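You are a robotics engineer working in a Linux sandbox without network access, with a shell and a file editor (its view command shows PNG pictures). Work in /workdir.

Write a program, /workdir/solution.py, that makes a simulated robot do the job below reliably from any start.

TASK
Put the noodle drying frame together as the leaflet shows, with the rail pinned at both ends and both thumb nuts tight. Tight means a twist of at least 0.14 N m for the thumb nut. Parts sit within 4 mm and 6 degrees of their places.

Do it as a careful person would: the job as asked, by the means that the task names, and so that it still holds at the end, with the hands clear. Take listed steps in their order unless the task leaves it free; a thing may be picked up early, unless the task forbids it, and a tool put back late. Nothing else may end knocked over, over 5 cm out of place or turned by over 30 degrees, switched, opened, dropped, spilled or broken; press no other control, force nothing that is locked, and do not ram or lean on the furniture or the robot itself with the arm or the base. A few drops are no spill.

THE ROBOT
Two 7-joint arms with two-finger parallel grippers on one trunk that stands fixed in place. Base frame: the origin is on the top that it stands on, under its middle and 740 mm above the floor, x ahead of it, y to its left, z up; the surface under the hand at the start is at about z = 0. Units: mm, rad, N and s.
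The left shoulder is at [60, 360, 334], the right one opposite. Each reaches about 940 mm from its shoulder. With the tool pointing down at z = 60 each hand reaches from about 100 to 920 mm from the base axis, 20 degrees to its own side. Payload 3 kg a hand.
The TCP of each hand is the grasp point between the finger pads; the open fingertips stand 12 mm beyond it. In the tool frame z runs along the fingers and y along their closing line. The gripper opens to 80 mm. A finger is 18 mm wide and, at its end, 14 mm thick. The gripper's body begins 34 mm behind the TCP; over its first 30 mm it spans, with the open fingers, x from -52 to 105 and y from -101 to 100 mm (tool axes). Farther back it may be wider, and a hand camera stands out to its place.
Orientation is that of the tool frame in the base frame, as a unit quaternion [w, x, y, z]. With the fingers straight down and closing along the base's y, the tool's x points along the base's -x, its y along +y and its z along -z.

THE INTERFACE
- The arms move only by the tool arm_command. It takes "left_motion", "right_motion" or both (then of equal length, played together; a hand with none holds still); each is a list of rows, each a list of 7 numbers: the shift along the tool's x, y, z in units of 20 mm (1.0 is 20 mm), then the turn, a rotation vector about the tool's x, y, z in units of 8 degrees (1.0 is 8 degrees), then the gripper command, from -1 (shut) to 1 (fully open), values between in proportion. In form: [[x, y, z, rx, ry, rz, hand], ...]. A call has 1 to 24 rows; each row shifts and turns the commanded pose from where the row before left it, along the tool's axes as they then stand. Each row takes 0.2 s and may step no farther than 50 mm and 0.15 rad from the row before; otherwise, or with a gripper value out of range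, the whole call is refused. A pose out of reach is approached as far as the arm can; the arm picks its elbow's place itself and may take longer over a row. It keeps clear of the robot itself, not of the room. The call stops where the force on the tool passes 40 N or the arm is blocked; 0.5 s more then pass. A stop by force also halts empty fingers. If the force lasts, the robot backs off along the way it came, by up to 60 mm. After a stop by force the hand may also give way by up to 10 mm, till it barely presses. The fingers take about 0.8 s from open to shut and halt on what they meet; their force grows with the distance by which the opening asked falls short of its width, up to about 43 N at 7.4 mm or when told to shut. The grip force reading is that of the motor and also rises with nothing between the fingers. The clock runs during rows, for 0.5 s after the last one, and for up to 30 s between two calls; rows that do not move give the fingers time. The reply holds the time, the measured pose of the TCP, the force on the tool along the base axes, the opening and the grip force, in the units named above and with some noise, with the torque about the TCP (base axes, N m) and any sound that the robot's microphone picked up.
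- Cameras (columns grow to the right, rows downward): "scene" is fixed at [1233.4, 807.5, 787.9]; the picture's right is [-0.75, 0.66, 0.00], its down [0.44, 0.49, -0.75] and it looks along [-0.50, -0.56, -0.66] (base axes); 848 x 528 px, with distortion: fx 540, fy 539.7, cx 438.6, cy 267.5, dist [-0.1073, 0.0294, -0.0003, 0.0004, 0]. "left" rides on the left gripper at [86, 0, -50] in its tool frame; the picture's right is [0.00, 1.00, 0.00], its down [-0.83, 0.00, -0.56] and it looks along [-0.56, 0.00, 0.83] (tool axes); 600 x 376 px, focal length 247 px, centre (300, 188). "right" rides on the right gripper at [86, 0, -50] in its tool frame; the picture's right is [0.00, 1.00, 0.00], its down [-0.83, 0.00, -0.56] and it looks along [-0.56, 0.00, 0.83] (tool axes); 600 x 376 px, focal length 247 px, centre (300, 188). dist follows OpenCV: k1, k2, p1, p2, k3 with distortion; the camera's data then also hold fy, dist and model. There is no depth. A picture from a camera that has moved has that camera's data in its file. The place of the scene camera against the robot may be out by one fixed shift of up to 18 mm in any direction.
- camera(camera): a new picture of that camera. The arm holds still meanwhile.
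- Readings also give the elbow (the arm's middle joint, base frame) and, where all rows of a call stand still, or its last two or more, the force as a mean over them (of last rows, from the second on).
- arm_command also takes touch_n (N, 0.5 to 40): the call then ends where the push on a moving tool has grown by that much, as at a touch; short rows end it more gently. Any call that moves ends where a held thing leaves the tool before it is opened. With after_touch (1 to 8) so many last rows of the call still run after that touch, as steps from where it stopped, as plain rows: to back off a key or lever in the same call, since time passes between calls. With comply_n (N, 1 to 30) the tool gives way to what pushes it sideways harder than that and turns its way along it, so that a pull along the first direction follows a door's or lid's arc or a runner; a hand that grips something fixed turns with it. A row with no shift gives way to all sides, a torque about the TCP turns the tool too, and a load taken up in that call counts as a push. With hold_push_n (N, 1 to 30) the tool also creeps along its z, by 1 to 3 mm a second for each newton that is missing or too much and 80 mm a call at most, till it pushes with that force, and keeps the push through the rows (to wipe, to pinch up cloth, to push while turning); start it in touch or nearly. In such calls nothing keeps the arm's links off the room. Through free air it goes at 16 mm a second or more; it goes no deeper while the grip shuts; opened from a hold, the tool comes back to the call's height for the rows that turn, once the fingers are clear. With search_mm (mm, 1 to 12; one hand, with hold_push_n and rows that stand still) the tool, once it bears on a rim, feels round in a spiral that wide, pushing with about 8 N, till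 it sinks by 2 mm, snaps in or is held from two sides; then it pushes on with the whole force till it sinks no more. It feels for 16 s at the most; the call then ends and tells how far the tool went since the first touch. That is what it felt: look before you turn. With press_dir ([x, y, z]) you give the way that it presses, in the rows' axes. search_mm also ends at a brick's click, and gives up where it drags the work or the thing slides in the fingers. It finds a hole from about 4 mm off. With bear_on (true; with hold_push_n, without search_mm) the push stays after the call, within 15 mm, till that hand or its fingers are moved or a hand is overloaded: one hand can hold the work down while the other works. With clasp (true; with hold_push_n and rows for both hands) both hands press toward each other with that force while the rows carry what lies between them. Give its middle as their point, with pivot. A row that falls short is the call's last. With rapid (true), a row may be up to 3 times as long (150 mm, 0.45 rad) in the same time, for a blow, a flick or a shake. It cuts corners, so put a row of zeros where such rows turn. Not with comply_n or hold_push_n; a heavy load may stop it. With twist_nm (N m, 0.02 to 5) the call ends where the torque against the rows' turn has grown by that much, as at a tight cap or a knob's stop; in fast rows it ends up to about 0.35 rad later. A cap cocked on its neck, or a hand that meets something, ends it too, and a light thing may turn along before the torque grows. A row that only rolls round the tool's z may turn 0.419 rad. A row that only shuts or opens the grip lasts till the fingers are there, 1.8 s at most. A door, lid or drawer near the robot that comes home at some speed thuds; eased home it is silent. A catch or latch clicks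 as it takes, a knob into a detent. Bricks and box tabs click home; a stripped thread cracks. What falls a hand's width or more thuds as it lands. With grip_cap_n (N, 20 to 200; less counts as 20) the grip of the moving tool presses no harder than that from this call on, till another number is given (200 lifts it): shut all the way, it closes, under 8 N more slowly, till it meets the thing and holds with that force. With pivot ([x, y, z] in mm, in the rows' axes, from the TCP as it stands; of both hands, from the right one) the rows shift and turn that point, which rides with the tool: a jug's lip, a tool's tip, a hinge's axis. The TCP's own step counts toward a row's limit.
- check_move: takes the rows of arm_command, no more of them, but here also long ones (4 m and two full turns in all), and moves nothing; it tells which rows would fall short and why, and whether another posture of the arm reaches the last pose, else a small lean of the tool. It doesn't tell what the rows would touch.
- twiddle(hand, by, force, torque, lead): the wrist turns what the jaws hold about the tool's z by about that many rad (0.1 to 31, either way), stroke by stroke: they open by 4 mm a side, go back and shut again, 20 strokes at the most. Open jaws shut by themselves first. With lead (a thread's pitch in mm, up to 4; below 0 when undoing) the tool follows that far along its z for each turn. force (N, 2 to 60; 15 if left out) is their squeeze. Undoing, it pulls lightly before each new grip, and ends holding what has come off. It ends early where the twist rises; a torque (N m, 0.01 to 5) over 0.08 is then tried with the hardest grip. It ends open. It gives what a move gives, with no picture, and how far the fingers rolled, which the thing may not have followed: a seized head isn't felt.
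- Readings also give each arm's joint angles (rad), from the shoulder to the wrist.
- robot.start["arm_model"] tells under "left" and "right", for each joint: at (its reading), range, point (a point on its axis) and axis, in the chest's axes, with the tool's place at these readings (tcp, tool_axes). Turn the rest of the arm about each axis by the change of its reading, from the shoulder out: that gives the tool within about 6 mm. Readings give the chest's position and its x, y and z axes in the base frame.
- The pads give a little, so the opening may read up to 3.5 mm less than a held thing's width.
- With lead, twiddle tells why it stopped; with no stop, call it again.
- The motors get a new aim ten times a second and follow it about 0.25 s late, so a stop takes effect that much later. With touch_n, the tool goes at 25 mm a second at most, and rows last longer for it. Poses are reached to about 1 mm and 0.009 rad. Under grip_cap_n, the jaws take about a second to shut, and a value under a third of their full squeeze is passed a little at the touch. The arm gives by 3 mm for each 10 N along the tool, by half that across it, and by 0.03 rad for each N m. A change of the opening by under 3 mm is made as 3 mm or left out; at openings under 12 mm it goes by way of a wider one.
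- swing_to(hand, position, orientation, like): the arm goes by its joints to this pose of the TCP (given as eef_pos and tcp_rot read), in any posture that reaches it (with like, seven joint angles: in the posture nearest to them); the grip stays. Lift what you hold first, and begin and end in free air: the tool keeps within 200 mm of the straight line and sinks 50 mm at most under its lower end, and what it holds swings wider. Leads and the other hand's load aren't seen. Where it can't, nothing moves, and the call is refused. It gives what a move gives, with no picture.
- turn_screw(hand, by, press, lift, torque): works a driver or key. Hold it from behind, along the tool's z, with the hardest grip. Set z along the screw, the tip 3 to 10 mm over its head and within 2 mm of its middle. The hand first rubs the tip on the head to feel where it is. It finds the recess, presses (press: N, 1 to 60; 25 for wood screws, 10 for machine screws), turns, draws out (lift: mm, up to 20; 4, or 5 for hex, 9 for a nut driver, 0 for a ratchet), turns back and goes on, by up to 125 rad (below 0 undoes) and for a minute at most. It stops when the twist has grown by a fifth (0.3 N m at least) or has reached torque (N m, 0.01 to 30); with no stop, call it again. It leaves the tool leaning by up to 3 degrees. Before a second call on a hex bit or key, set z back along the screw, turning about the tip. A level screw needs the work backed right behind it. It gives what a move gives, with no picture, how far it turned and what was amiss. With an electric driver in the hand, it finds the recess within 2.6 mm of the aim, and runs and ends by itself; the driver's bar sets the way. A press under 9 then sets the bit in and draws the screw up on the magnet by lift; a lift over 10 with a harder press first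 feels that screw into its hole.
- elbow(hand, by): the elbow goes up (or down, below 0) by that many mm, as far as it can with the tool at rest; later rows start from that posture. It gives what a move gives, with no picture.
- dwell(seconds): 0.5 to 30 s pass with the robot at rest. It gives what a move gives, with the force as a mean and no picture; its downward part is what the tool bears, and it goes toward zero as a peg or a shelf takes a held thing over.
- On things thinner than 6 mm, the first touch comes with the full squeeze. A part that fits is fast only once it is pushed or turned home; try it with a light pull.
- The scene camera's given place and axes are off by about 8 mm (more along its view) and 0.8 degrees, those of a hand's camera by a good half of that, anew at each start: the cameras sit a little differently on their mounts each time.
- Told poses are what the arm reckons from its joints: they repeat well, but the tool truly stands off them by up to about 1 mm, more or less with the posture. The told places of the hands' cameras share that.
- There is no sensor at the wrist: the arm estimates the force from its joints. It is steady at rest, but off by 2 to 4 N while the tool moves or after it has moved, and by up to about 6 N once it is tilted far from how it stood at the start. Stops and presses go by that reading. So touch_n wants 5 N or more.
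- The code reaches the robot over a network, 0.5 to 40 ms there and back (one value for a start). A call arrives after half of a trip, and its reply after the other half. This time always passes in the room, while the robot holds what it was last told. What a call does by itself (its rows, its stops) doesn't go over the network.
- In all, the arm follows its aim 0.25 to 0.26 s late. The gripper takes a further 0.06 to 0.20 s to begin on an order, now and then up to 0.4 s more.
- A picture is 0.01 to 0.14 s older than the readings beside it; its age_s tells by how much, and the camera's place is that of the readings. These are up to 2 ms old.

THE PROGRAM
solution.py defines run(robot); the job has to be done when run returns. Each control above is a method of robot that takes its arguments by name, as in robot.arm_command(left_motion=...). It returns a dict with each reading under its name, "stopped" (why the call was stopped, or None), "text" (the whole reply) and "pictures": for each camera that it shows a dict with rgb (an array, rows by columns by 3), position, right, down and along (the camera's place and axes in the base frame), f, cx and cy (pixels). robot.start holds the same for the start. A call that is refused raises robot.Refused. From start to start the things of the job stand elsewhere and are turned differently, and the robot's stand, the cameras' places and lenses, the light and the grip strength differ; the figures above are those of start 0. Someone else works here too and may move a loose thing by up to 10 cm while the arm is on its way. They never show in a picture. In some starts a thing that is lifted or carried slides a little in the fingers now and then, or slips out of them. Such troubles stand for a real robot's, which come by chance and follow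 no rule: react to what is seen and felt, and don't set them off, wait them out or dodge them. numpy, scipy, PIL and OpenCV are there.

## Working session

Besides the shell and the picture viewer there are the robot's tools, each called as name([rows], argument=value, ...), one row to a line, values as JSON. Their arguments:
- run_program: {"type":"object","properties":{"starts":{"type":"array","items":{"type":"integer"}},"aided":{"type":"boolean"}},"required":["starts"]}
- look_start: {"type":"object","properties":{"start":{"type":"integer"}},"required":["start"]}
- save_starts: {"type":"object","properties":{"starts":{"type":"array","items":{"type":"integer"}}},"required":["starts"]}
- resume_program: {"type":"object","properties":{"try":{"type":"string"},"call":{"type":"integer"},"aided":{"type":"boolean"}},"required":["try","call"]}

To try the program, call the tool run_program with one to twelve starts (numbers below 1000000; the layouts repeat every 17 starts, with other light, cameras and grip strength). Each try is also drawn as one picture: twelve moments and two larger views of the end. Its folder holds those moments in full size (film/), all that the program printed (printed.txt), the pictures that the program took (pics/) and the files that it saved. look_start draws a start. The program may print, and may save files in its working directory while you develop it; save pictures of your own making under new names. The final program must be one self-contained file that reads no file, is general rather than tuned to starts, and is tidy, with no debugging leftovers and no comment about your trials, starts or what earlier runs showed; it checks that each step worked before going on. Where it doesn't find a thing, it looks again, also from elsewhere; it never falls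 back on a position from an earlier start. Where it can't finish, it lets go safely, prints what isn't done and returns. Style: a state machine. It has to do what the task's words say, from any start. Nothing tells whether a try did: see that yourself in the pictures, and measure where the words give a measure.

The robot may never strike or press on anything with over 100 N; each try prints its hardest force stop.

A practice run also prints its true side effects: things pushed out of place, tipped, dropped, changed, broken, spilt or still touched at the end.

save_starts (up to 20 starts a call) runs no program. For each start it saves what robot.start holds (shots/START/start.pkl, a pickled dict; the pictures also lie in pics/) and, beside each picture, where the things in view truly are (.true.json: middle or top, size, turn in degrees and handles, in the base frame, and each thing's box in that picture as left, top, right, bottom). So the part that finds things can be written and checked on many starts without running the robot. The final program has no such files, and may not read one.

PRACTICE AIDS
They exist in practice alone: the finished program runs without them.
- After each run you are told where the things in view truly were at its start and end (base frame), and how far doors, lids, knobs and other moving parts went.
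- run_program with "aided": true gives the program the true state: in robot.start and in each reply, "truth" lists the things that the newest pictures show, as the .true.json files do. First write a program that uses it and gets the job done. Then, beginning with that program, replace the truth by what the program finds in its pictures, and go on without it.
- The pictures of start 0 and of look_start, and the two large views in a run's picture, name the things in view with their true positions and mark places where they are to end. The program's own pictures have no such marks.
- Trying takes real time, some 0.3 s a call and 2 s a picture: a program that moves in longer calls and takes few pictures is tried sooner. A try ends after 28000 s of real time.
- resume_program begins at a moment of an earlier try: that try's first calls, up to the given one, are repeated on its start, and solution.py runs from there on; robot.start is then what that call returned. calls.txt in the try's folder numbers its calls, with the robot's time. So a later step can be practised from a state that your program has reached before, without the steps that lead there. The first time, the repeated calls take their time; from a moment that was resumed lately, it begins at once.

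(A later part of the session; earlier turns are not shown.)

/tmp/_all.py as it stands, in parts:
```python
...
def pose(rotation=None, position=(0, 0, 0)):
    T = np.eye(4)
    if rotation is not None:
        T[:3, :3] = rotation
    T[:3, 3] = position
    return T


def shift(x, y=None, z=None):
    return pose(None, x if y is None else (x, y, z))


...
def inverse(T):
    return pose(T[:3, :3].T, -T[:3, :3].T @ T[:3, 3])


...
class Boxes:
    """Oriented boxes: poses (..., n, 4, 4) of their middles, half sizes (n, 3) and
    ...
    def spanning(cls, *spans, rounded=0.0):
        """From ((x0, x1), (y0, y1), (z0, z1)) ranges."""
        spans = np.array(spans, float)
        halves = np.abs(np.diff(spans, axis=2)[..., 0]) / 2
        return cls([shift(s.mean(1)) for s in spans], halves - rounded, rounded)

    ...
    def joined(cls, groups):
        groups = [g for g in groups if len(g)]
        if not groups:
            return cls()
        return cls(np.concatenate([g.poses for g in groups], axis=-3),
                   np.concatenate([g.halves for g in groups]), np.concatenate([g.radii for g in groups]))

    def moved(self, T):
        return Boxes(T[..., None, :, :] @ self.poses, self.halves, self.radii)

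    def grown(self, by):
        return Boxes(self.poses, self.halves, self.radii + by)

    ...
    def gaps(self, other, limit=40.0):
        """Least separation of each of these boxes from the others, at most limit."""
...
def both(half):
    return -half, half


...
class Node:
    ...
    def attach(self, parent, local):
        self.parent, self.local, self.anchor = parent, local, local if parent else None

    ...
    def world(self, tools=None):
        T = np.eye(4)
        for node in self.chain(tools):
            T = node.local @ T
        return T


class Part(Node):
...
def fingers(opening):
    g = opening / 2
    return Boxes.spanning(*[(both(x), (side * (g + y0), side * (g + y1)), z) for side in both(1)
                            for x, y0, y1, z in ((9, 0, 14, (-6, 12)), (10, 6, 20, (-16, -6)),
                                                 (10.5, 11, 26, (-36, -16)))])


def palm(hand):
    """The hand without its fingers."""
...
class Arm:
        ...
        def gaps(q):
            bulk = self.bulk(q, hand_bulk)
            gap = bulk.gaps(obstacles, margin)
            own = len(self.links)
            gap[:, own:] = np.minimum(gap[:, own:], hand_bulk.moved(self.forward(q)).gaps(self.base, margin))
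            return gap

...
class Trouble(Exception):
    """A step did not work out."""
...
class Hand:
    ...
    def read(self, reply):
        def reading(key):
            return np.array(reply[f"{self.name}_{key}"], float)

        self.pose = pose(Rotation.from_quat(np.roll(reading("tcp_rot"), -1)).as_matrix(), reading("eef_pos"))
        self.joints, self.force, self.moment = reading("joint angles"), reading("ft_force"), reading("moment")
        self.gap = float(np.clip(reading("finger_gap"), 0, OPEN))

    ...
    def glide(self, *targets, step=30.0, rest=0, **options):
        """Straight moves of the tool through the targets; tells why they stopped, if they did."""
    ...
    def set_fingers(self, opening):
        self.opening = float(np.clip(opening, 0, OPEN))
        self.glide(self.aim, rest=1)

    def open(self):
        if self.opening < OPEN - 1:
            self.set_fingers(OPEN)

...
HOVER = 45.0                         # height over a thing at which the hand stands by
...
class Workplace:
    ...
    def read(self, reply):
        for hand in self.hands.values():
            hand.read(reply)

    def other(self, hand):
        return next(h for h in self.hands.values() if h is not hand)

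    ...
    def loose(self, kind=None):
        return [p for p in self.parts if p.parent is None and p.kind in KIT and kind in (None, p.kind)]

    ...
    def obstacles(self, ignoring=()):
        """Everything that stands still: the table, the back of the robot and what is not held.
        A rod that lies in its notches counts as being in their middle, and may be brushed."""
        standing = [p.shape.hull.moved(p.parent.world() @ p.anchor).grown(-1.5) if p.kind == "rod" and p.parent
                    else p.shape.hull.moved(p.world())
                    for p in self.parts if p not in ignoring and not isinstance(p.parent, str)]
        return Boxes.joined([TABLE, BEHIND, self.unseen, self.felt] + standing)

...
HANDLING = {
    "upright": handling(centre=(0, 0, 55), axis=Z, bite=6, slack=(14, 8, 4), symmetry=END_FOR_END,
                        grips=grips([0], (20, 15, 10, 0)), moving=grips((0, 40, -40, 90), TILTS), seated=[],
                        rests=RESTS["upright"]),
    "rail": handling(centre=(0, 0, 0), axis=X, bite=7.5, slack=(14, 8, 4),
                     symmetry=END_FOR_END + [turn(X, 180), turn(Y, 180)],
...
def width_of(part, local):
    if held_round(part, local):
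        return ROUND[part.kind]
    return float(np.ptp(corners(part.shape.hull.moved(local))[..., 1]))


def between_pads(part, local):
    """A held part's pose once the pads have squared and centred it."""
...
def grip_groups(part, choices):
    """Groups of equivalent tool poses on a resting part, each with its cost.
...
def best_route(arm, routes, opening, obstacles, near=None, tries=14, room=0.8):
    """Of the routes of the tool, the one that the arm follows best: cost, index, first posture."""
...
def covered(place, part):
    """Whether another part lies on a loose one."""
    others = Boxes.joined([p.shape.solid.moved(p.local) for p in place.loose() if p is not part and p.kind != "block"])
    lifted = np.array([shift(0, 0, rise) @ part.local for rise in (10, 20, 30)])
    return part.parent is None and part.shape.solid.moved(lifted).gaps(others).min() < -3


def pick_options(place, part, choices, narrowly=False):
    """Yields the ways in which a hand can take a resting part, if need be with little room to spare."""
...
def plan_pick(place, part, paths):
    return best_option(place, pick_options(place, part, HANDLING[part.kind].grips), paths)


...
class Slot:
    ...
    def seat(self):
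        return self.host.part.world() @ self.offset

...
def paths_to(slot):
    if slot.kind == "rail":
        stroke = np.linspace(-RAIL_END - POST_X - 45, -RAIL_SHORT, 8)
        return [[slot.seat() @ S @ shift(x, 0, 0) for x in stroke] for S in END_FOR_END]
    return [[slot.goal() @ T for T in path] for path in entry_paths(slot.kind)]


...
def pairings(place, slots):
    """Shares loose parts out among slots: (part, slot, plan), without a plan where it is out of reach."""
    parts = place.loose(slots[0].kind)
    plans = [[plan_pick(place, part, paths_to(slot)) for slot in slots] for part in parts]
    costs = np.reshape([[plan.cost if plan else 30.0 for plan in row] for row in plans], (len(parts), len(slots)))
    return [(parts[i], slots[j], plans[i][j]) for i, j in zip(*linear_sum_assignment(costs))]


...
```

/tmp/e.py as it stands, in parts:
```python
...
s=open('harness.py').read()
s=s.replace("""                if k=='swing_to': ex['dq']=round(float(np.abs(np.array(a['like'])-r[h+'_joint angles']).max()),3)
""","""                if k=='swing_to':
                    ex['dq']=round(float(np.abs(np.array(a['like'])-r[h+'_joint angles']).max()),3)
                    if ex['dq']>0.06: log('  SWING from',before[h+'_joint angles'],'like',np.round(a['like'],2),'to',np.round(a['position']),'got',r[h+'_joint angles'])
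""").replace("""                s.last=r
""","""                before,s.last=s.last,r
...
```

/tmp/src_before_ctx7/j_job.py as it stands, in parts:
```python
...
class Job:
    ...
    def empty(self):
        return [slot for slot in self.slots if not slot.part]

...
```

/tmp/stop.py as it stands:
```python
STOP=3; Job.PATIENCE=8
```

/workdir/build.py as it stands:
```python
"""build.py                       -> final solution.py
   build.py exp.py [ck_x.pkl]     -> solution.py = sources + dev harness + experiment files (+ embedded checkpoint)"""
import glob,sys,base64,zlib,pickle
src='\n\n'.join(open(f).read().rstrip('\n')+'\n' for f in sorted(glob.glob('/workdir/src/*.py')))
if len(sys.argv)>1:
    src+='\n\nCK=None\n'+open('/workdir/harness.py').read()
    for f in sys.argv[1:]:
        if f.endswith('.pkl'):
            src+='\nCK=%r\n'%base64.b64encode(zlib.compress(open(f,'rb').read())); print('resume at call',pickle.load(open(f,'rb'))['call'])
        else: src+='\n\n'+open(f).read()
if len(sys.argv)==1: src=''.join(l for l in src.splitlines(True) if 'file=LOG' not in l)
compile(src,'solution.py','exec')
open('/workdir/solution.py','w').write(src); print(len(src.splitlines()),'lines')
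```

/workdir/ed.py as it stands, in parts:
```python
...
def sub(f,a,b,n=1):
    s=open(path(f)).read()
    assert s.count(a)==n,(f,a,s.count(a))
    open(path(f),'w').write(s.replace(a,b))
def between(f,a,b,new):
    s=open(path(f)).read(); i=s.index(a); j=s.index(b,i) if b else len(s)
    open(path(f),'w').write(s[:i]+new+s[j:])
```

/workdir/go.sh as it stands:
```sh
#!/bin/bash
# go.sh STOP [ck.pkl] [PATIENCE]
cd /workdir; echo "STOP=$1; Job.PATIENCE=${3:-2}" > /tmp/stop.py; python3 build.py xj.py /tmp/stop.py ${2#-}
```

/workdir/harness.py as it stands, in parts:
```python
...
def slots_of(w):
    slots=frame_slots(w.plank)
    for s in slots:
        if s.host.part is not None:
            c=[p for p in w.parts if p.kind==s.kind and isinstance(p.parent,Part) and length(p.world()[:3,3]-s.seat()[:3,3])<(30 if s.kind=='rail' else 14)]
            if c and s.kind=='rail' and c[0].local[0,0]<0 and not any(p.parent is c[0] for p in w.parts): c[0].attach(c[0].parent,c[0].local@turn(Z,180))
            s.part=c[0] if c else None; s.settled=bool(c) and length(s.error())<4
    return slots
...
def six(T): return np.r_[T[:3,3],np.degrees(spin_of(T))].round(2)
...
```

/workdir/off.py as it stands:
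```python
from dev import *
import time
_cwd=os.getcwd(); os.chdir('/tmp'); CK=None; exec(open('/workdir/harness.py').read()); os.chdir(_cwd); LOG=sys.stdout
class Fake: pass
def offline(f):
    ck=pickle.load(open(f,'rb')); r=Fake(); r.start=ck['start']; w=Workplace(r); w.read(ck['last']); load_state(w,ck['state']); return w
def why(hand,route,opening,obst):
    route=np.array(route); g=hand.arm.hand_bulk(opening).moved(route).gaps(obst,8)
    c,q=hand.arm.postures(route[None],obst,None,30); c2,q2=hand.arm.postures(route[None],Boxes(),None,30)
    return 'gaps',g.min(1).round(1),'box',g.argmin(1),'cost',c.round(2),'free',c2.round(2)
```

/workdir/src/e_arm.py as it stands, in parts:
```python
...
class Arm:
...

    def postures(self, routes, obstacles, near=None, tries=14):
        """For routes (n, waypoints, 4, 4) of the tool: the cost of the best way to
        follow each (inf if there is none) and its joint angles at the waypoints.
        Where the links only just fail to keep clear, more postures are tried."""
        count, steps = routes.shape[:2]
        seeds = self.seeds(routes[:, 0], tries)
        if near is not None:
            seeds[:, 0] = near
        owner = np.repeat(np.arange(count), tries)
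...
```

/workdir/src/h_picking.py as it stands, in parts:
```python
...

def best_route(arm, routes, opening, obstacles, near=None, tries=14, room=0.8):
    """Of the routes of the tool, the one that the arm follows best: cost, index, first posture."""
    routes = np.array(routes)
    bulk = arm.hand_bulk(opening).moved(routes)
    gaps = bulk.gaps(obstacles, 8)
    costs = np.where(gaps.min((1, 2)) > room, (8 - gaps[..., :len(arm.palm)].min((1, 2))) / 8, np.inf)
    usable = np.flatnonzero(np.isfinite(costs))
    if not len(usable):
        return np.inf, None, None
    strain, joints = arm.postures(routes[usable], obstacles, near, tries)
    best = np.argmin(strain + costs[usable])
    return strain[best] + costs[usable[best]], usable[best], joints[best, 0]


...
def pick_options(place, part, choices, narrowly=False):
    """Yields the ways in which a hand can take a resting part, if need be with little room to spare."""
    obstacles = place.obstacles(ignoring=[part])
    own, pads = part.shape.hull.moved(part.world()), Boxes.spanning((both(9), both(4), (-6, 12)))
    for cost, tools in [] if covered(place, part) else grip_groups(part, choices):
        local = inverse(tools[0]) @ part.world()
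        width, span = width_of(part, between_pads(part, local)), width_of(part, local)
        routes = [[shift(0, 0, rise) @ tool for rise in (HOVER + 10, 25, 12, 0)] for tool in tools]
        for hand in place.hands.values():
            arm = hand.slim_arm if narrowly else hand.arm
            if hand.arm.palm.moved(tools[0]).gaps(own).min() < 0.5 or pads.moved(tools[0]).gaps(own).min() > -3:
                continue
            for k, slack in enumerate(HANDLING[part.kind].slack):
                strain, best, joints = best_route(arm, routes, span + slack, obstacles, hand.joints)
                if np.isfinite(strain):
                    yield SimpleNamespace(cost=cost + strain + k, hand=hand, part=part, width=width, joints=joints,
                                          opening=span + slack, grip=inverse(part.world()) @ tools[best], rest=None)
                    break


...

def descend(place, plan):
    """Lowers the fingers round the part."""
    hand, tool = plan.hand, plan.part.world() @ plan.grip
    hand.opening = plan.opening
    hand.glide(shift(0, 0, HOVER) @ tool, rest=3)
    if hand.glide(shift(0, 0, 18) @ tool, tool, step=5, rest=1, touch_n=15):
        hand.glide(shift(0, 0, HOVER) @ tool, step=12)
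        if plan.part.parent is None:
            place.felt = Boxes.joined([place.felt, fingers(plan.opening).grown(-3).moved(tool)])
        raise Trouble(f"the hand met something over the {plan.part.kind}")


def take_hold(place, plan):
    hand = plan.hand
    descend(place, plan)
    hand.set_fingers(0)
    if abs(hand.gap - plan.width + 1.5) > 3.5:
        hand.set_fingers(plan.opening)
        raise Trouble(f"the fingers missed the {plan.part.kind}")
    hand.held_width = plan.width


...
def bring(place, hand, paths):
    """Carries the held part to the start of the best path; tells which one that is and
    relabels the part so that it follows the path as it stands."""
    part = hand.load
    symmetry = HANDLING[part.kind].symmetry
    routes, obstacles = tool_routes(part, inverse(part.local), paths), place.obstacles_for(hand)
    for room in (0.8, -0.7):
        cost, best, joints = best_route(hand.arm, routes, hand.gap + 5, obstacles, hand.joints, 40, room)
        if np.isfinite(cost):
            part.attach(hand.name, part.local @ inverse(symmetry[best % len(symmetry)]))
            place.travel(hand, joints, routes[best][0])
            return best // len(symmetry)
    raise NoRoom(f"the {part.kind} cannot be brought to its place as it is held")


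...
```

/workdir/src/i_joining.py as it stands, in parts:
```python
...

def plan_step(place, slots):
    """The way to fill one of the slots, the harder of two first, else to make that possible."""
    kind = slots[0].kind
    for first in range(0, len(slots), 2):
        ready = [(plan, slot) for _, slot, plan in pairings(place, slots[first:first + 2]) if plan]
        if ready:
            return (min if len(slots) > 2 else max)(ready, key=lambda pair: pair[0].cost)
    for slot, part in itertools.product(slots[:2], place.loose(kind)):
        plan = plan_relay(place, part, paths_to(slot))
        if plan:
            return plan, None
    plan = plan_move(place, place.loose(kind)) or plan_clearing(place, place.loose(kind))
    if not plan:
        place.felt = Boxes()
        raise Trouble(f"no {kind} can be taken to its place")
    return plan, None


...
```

```bash
cd /workdir && cp -r src /tmp/src_042 && cat > e_.py <<'E'
from ed import *
sub('h_','near=None, tries=14, room=0.8):','near=None, tries=14):')
sub('h_','gaps.min((1, 2)) > room,','gaps.min((1, 2)) > 0.8,')
sub('h_','''    for room in (0.8, -0.7):
        cost, best, joints = best_route(hand.arm, routes, hand.gap + 5, obstacles, hand.joints, 40, room)''','''    for give in (0, 1.5):
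        cost, best, joints = best_route(hand.arm, routes, hand.gap + 5, obstacles.grown(-give), hand.joints, 40)''')
between('h_','''    own, pads = part.shape''','''            for k, slack''','''    own = part.shape.hull.moved(part.world())
    for cost, tools in [] if covered(place, part) else grip_groups(part, choices):
        local = inverse(tools[0]) @ part.world()
        width, span = width_of(part, between_pads(part, local)), width_of(part, local)
        pad = Boxes.spanning((both(9), (width / 2 - 7, width / 2 + 7), (-6, 12)))
        routes = [[shift(0, 0, rise) @ tool for rise in (HOVER + 10, 25, 12, 0)] for tool in tools]
        for hand in place.hands.values():
            arm = hand.slim_arm if narrowly else hand.arm
            if hand.arm.palm.moved(tools[0]).gaps(own).min() < 0.5 or pad.moved(tools[0]).gaps(own).min() > -3:
                continue
''')
between('h_','def descend(','    hand.held_width = plan.width','''def rule_out(place, plan):
    """Keeps the same grip on a loose part from being tried again."""
    if plan.part.parent is None:
        place.felt = Boxes.joined([place.felt, fingers(plan.opening).grown(-3).moved(plan.part.local @ plan.grip)])


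def descend(place, plan):
    """Lowers the fingers round the part."""
    hand, tool = plan.hand, plan.part.world() @ plan.grip
    hand.opening = plan.opening
    hand.glide(shift(0, 0, HOVER) @ tool, rest=3)
    if hand.glide(shift(0, 0, 18) @ tool, tool, step=5, rest=1, touch_n=15):
        hand.glide(shift(0, 0, HOVER) @ tool, step=12)
        rule_out(place, plan)
        raise Trouble(f"the hand met something over the {plan.part.kind}")


def take_hold(place, plan):
    hand = plan.hand
    descend(place, plan)
    hand.set_fingers(0)
    if abs(hand.gap - plan.width + 1.5) > 3.5:
        if hand.gap > 3:
            rule_out(place, plan)
        hand.set_fingers(plan.opening)
        raise Trouble(f"the fingers missed the {plan.part.kind}")
''')
between('i_','def plan_step(','    for slot, part in itertools.product(slots[:2]','''def plan_filling(place, slots):
    """The cheapest way to fill one of two slots, with what it then takes to fill the other."""
    future, ways = copy.copy(place), []
    for part, slot in itertools.product(place.loose(slots[0].kind), slots):
        plan = plan_pick(place, part, paths_to(slot))
        if plan:
            future.parts = [Part(p.kind, slot.offset, slot.host.part) if p is part else p for p in place.parts]
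            rest = pairings(future, [other for other in slots if other is not slot])
            ways.append((plan.cost + sum(then.cost if then else UNREACHED for _, _, then in rest), plan, slot))
    return min(ways, key=lambda way: way[0])[1:] if ways else None


def plan_step(place, slots):
    """The way to fill one of the slots, else to make that possible."""
    kind = slots[0].kind
    for first in range(0, len(slots), 2):
        ready = [(plan, slot) for _, slot, plan in pairings(place, slots[first:first + 2]) if plan]
        if ready:
            return (min if len(slots) > 2 else max)(ready, key=lambda pair: pair[0].cost)
''')
E
cat ed.py; cat > t_.py <<'E'
from off import *
import glob
for f in sorted(glob.glob('runs/041*/ck_*.pkl'))[:16]:
    w=offline(f); slots=slots_of(w); empty=[s for s in slots if not s.part]
    if not empty: continue
    ss=[s for s in empty if s.kind==empty[0].kind]; t=time.time(); r=pairings(w,ss[:2]); print(f,ss[0].kind,len(ss),round(time.time()-t,1))
E
python3 t_.py
```

```text
import glob
def path(f): return glob.glob('/workdir/src/'+f.split('.')[0]+'*')[0]
def sub(f,a,b,n=1):
    s=open(path(f)).read()
    assert s.count(a)==n,(f,a,s.count(a))
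    open(path(f),'w').write(s.replace(a,b))
def between(f,a,b,new):
    s=open(path(f)).read(); i=s.index(a); j=s.index(b,i) if b else len(s)
    open(path(f),'w').write(s[:i]+new+s[j:])
runs/041_start100/ck_00.pkl upright 2 1.2
runs/041_start100/ck_01.pkl upright 1 0.2
runs/041_start100/ck_02.pkl rail 1 0.4
runs/041_start100/ck_03.pkl pin 2 9.7
runs/041_start101/ck_00.pkl upright 2 1.2
runs/041_start101/ck_01.pkl upright 1 0.4
runs/041_start101/ck_02.pkl rail 1 0.2
runs/041_start101/ck_03.pkl pin 2 7.9
runs/041_start101/ck_04.pkl pin 1 2.1
runs/041_start101/ck_05.pkl arm 2 1.5
runs/041_start101/ck_06.pkl arm 1 0.4
runs/041_start101/ck_07.pkl nut 2 3.9
runs/041_start101/ck_08.pkl nut 1 1.4
runs/041_start101/ck_09.pkl rod 6 9.4
runs/041_start101/ck_10.pkl rod 5 7.5
runs/041_start101/ck_11.pkl rod 4 6.1
```

```bash
cd /workdir && python3 - <<'E'
s=open('e_.py').read()
i=s.index("between('i_','def plan_step('")
s=s[:i]+'''between('i_','def plan_step(','    for slot, part in itertools.product(slots[:2]',\'\'\'def plan_filling(place, slots):
    """The best way to fill one of the slots. Of two parts, the first is to leave a way for the second."""
    future, parts, ways = copy.copy(place), place.loose(slots[0].kind), []
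    for part, slot in itertools.product(parts, slots):
        plan = plan_pick(place, part, paths_to(slot))
        if plan and len(parts) == len(slots) == 2:
            placed = Part(part.kind, pose())
            placed.attach(slot.host.part, slot.offset)
            future.parts = [placed if p is part else p for p in place.parts]
            second = pairings(future, [other for other in slots if other is not slot])[0][2]
            plan.cost += second.cost if second else OUT_OF_REACH
        ways += [(plan, slot)] if plan else []
    return min(ways, key=lambda way: way[0].cost, default=None)


def plan_step(place, slots):
    """The way to fill one of the slots, else to make that possible."""
    kind = slots[0].kind
    for first in range(0, len(slots), 2):
        way = plan_filling(place, slots[first:first + 2])
        if way:
            return way
\'\'\')
sub('i_','plan.cost if plan else 30.0 for plan in row] for row in plans], (len(parts), len(slots)))','plan.cost if plan else OUT_OF_REACH for plan in row] for row in plans], (-1, len(slots)))')
sub('i_',"RAIL_SHORT = 22.0 ","OUT_OF_REACH = 30.0      # and what it counts to have no plan at all\\nRAIL_SHORT = 22.0 ")
'''
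open('e_.py','w').write(s)
E
python3 e_.py && cat > t_.py <<'E'
from off import *
w=offline('runs/042_start100/ck_00.pkl'); slots=slots_of(w)
ups=w.loose('upright')
w1=offline('runs/042_start100/ck_01.pkl'); u=w1.loose('upright')[0]
ups[[k for k,p in enumerate(ups) if p.local[0,3]<800][0]].local=u.local
pl,s=plan_step(w,slots[:2]); print(pl.hand.name,pl.cost,six(pl.part.local),six(s.seat()))
for o in pick_options(w1,u,HANDLING['upright'].moving): print(round(o.grip[2,3]),end=' ')
print(np.reshape([],(-1,2)).shape if 0 else '')
import glob
for f in sorted(glob.glob('runs/041_start10[1-4]/ck_*.pkl')):
    w=offline(f); slots=slots_of(w); empty=[s for s in slots if not s.part]
    if not empty or not w.loose(empty[0].kind): continue
    ss=[s for s in empty if s.kind==empty[0].kind]; t=time.time(); 
    if len(ss)!=2: continue
    r=plan_filling(w,ss[:2]); t=time.time()-t
    old=[(round(p.cost,2),p.hand.name,ss.index(s)) for _,s,p in pairings(w,ss) if p]
    print(f,ss[0].kind,round(t,1),r and (round(r[0].cost,2),r[0].hand.name,ss.index(r[1])),old)
E
python3 t_.py; python3 -c "
import numpy as np
try: print(np.reshape([],(-1,2)).shape)
except Exception as e: print(e)"
```

```text
left 0.7933143127420783 [ 832.35  369.3     8.03  126.46    1.8  -126.46] [552.59 -37.38  27.89   0.03  -0.02  82.71]
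55 55 55 55 55 55 95 15 95 15 95 15 15 95 15 95 15 95 145 
runs/041_start101/ck_00.pkl upright 2.3 (np.float64(0.7), 'left', 0) [(np.float64(0.42), 'left', 0), (np.float64(0.26), 'left', 1)]
runs/041_start101/ck_03.pkl pin 16.6 (np.float64(0.93), 'left', 1) [(np.float64(0.69), 'right', 0), (np.float64(0.23), 'left', 1)]
runs/041_start101/ck_05.pkl arm 3.2 (np.float64(0.27), 'left', 1) [(np.float64(0.08), 'left', 1), (np.float64(0.19), 'left', 0)]
runs/041_start101/ck_07.pkl nut 8.3 (np.float64(0.26), 'left', 1) [(np.float64(0.03), 'left', 1), (np.float64(0.28), 'right', 0)]
runs/041_start101/ck_13.pkl rod 6.1 (np.float64(0.76), 'left', 0) [(np.float64(0.58), 'left', 0), (np.float64(0.3), 'right', 1)]
runs/041_start102/ck_00.pkl upright 3.1 (np.float64(0.7), 'left', 0) [(np.float64(0.36), 'left', 0), (np.float64(0.32), 'left', 1)]
runs/041_start102/ck_03.pkl pin 10.1 (np.float64(30.34), 'left', 0) [(np.float64(0.34), 'left', 0)]
runs/041_start102/ck_05.pkl arm 2.8 (np.float64(0.39), 'left', 1) [(np.float64(0.19), 'left', 1), (np.float64(0.2), 'left', 0)]
runs/041_start102/ck_07.pkl nut 9.7 (np.float64(0.12), 'left', 0) [(np.float64(0.06), 'left', 0), (np.float64(0.06), 'left', 1)]
runs/041_start102/ck_13.pkl rod 5.9 (np.float64(0.96), 'right', 0) [(np.float64(0.17), 'right', 1), (np.float64(0.78), 'right', 0)]
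runs/041_start103/ck_00.pkl upright 2.9 (np.float64(0.62), 'left', 0) [(np.float64(0.34), 'left', 0), (np.float64(0.26), 'left', 1)]
runs/041_start103/ck_03.pkl pin 17.7 (np.float64(1.39), 'left', 0) [(np.float64(0.28), 'left', 1), (np.float64(1.11), 'left', 0)]
runs/041_start103/ck_05.pkl arm 2.7 (np.float64(0.24), 'left', 0) [(np.float64(0.12), 'left', 0), (np.float64(0.13), 'left', 1)]
runs/041_start103/ck_07.pkl nut 10.2 (np.float64(0.16), 'right', 0) [(np.float64(0.06), 'left', 1), (np.float64(0.1), 'right', 0)]
runs/041_start103/ck_13.pkl rod 5.9 (np.float64(1.51), 'right', 0) [(np.float64(1.25), 'right', 0), (np.float64(0.23), 'right', 1)]
runs/041_start104/ck_00.pkl upright 2.9 (np.float64(0.62), 'left', 0) [(np.float64(0.28), 'left', 1), (np.float64(0.33), 'left', 0)]
runs/041_start104/ck_03.pkl pin 15.6 (np.float64(2.81), 'left', 0) [(np.float64(2.34), 'left', 0), (np.float64(0.46), 'left', 1)]
runs/041_start104/ck_05.pkl arm 2.6 (np.float64(0.44), 'left', 0) [(np.float64(0.21), 'left', 0), (np.float64(0.23), 'left', 1)]
runs/041_start104/ck_07.pkl nut 6.0 (np.float64(0.25), 'left', 1) [(np.float64(0.08), 'left', 1), (np.float64(0.18), 'right', 0)]
runs/041_start104/ck_13.pkl rod 6.9 (np.float64(1.89), 'right', 1) [(np.float64(0.23), 'right', 1), (np.float64(1.61), 'left', 0)]
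(0, 2)
```

```bash
cd /workdir && ./go.sh 15 - 8 && python3 -c "import ast;ast.parse(open('solution.py').read())"
```

```text
2858 lines
```

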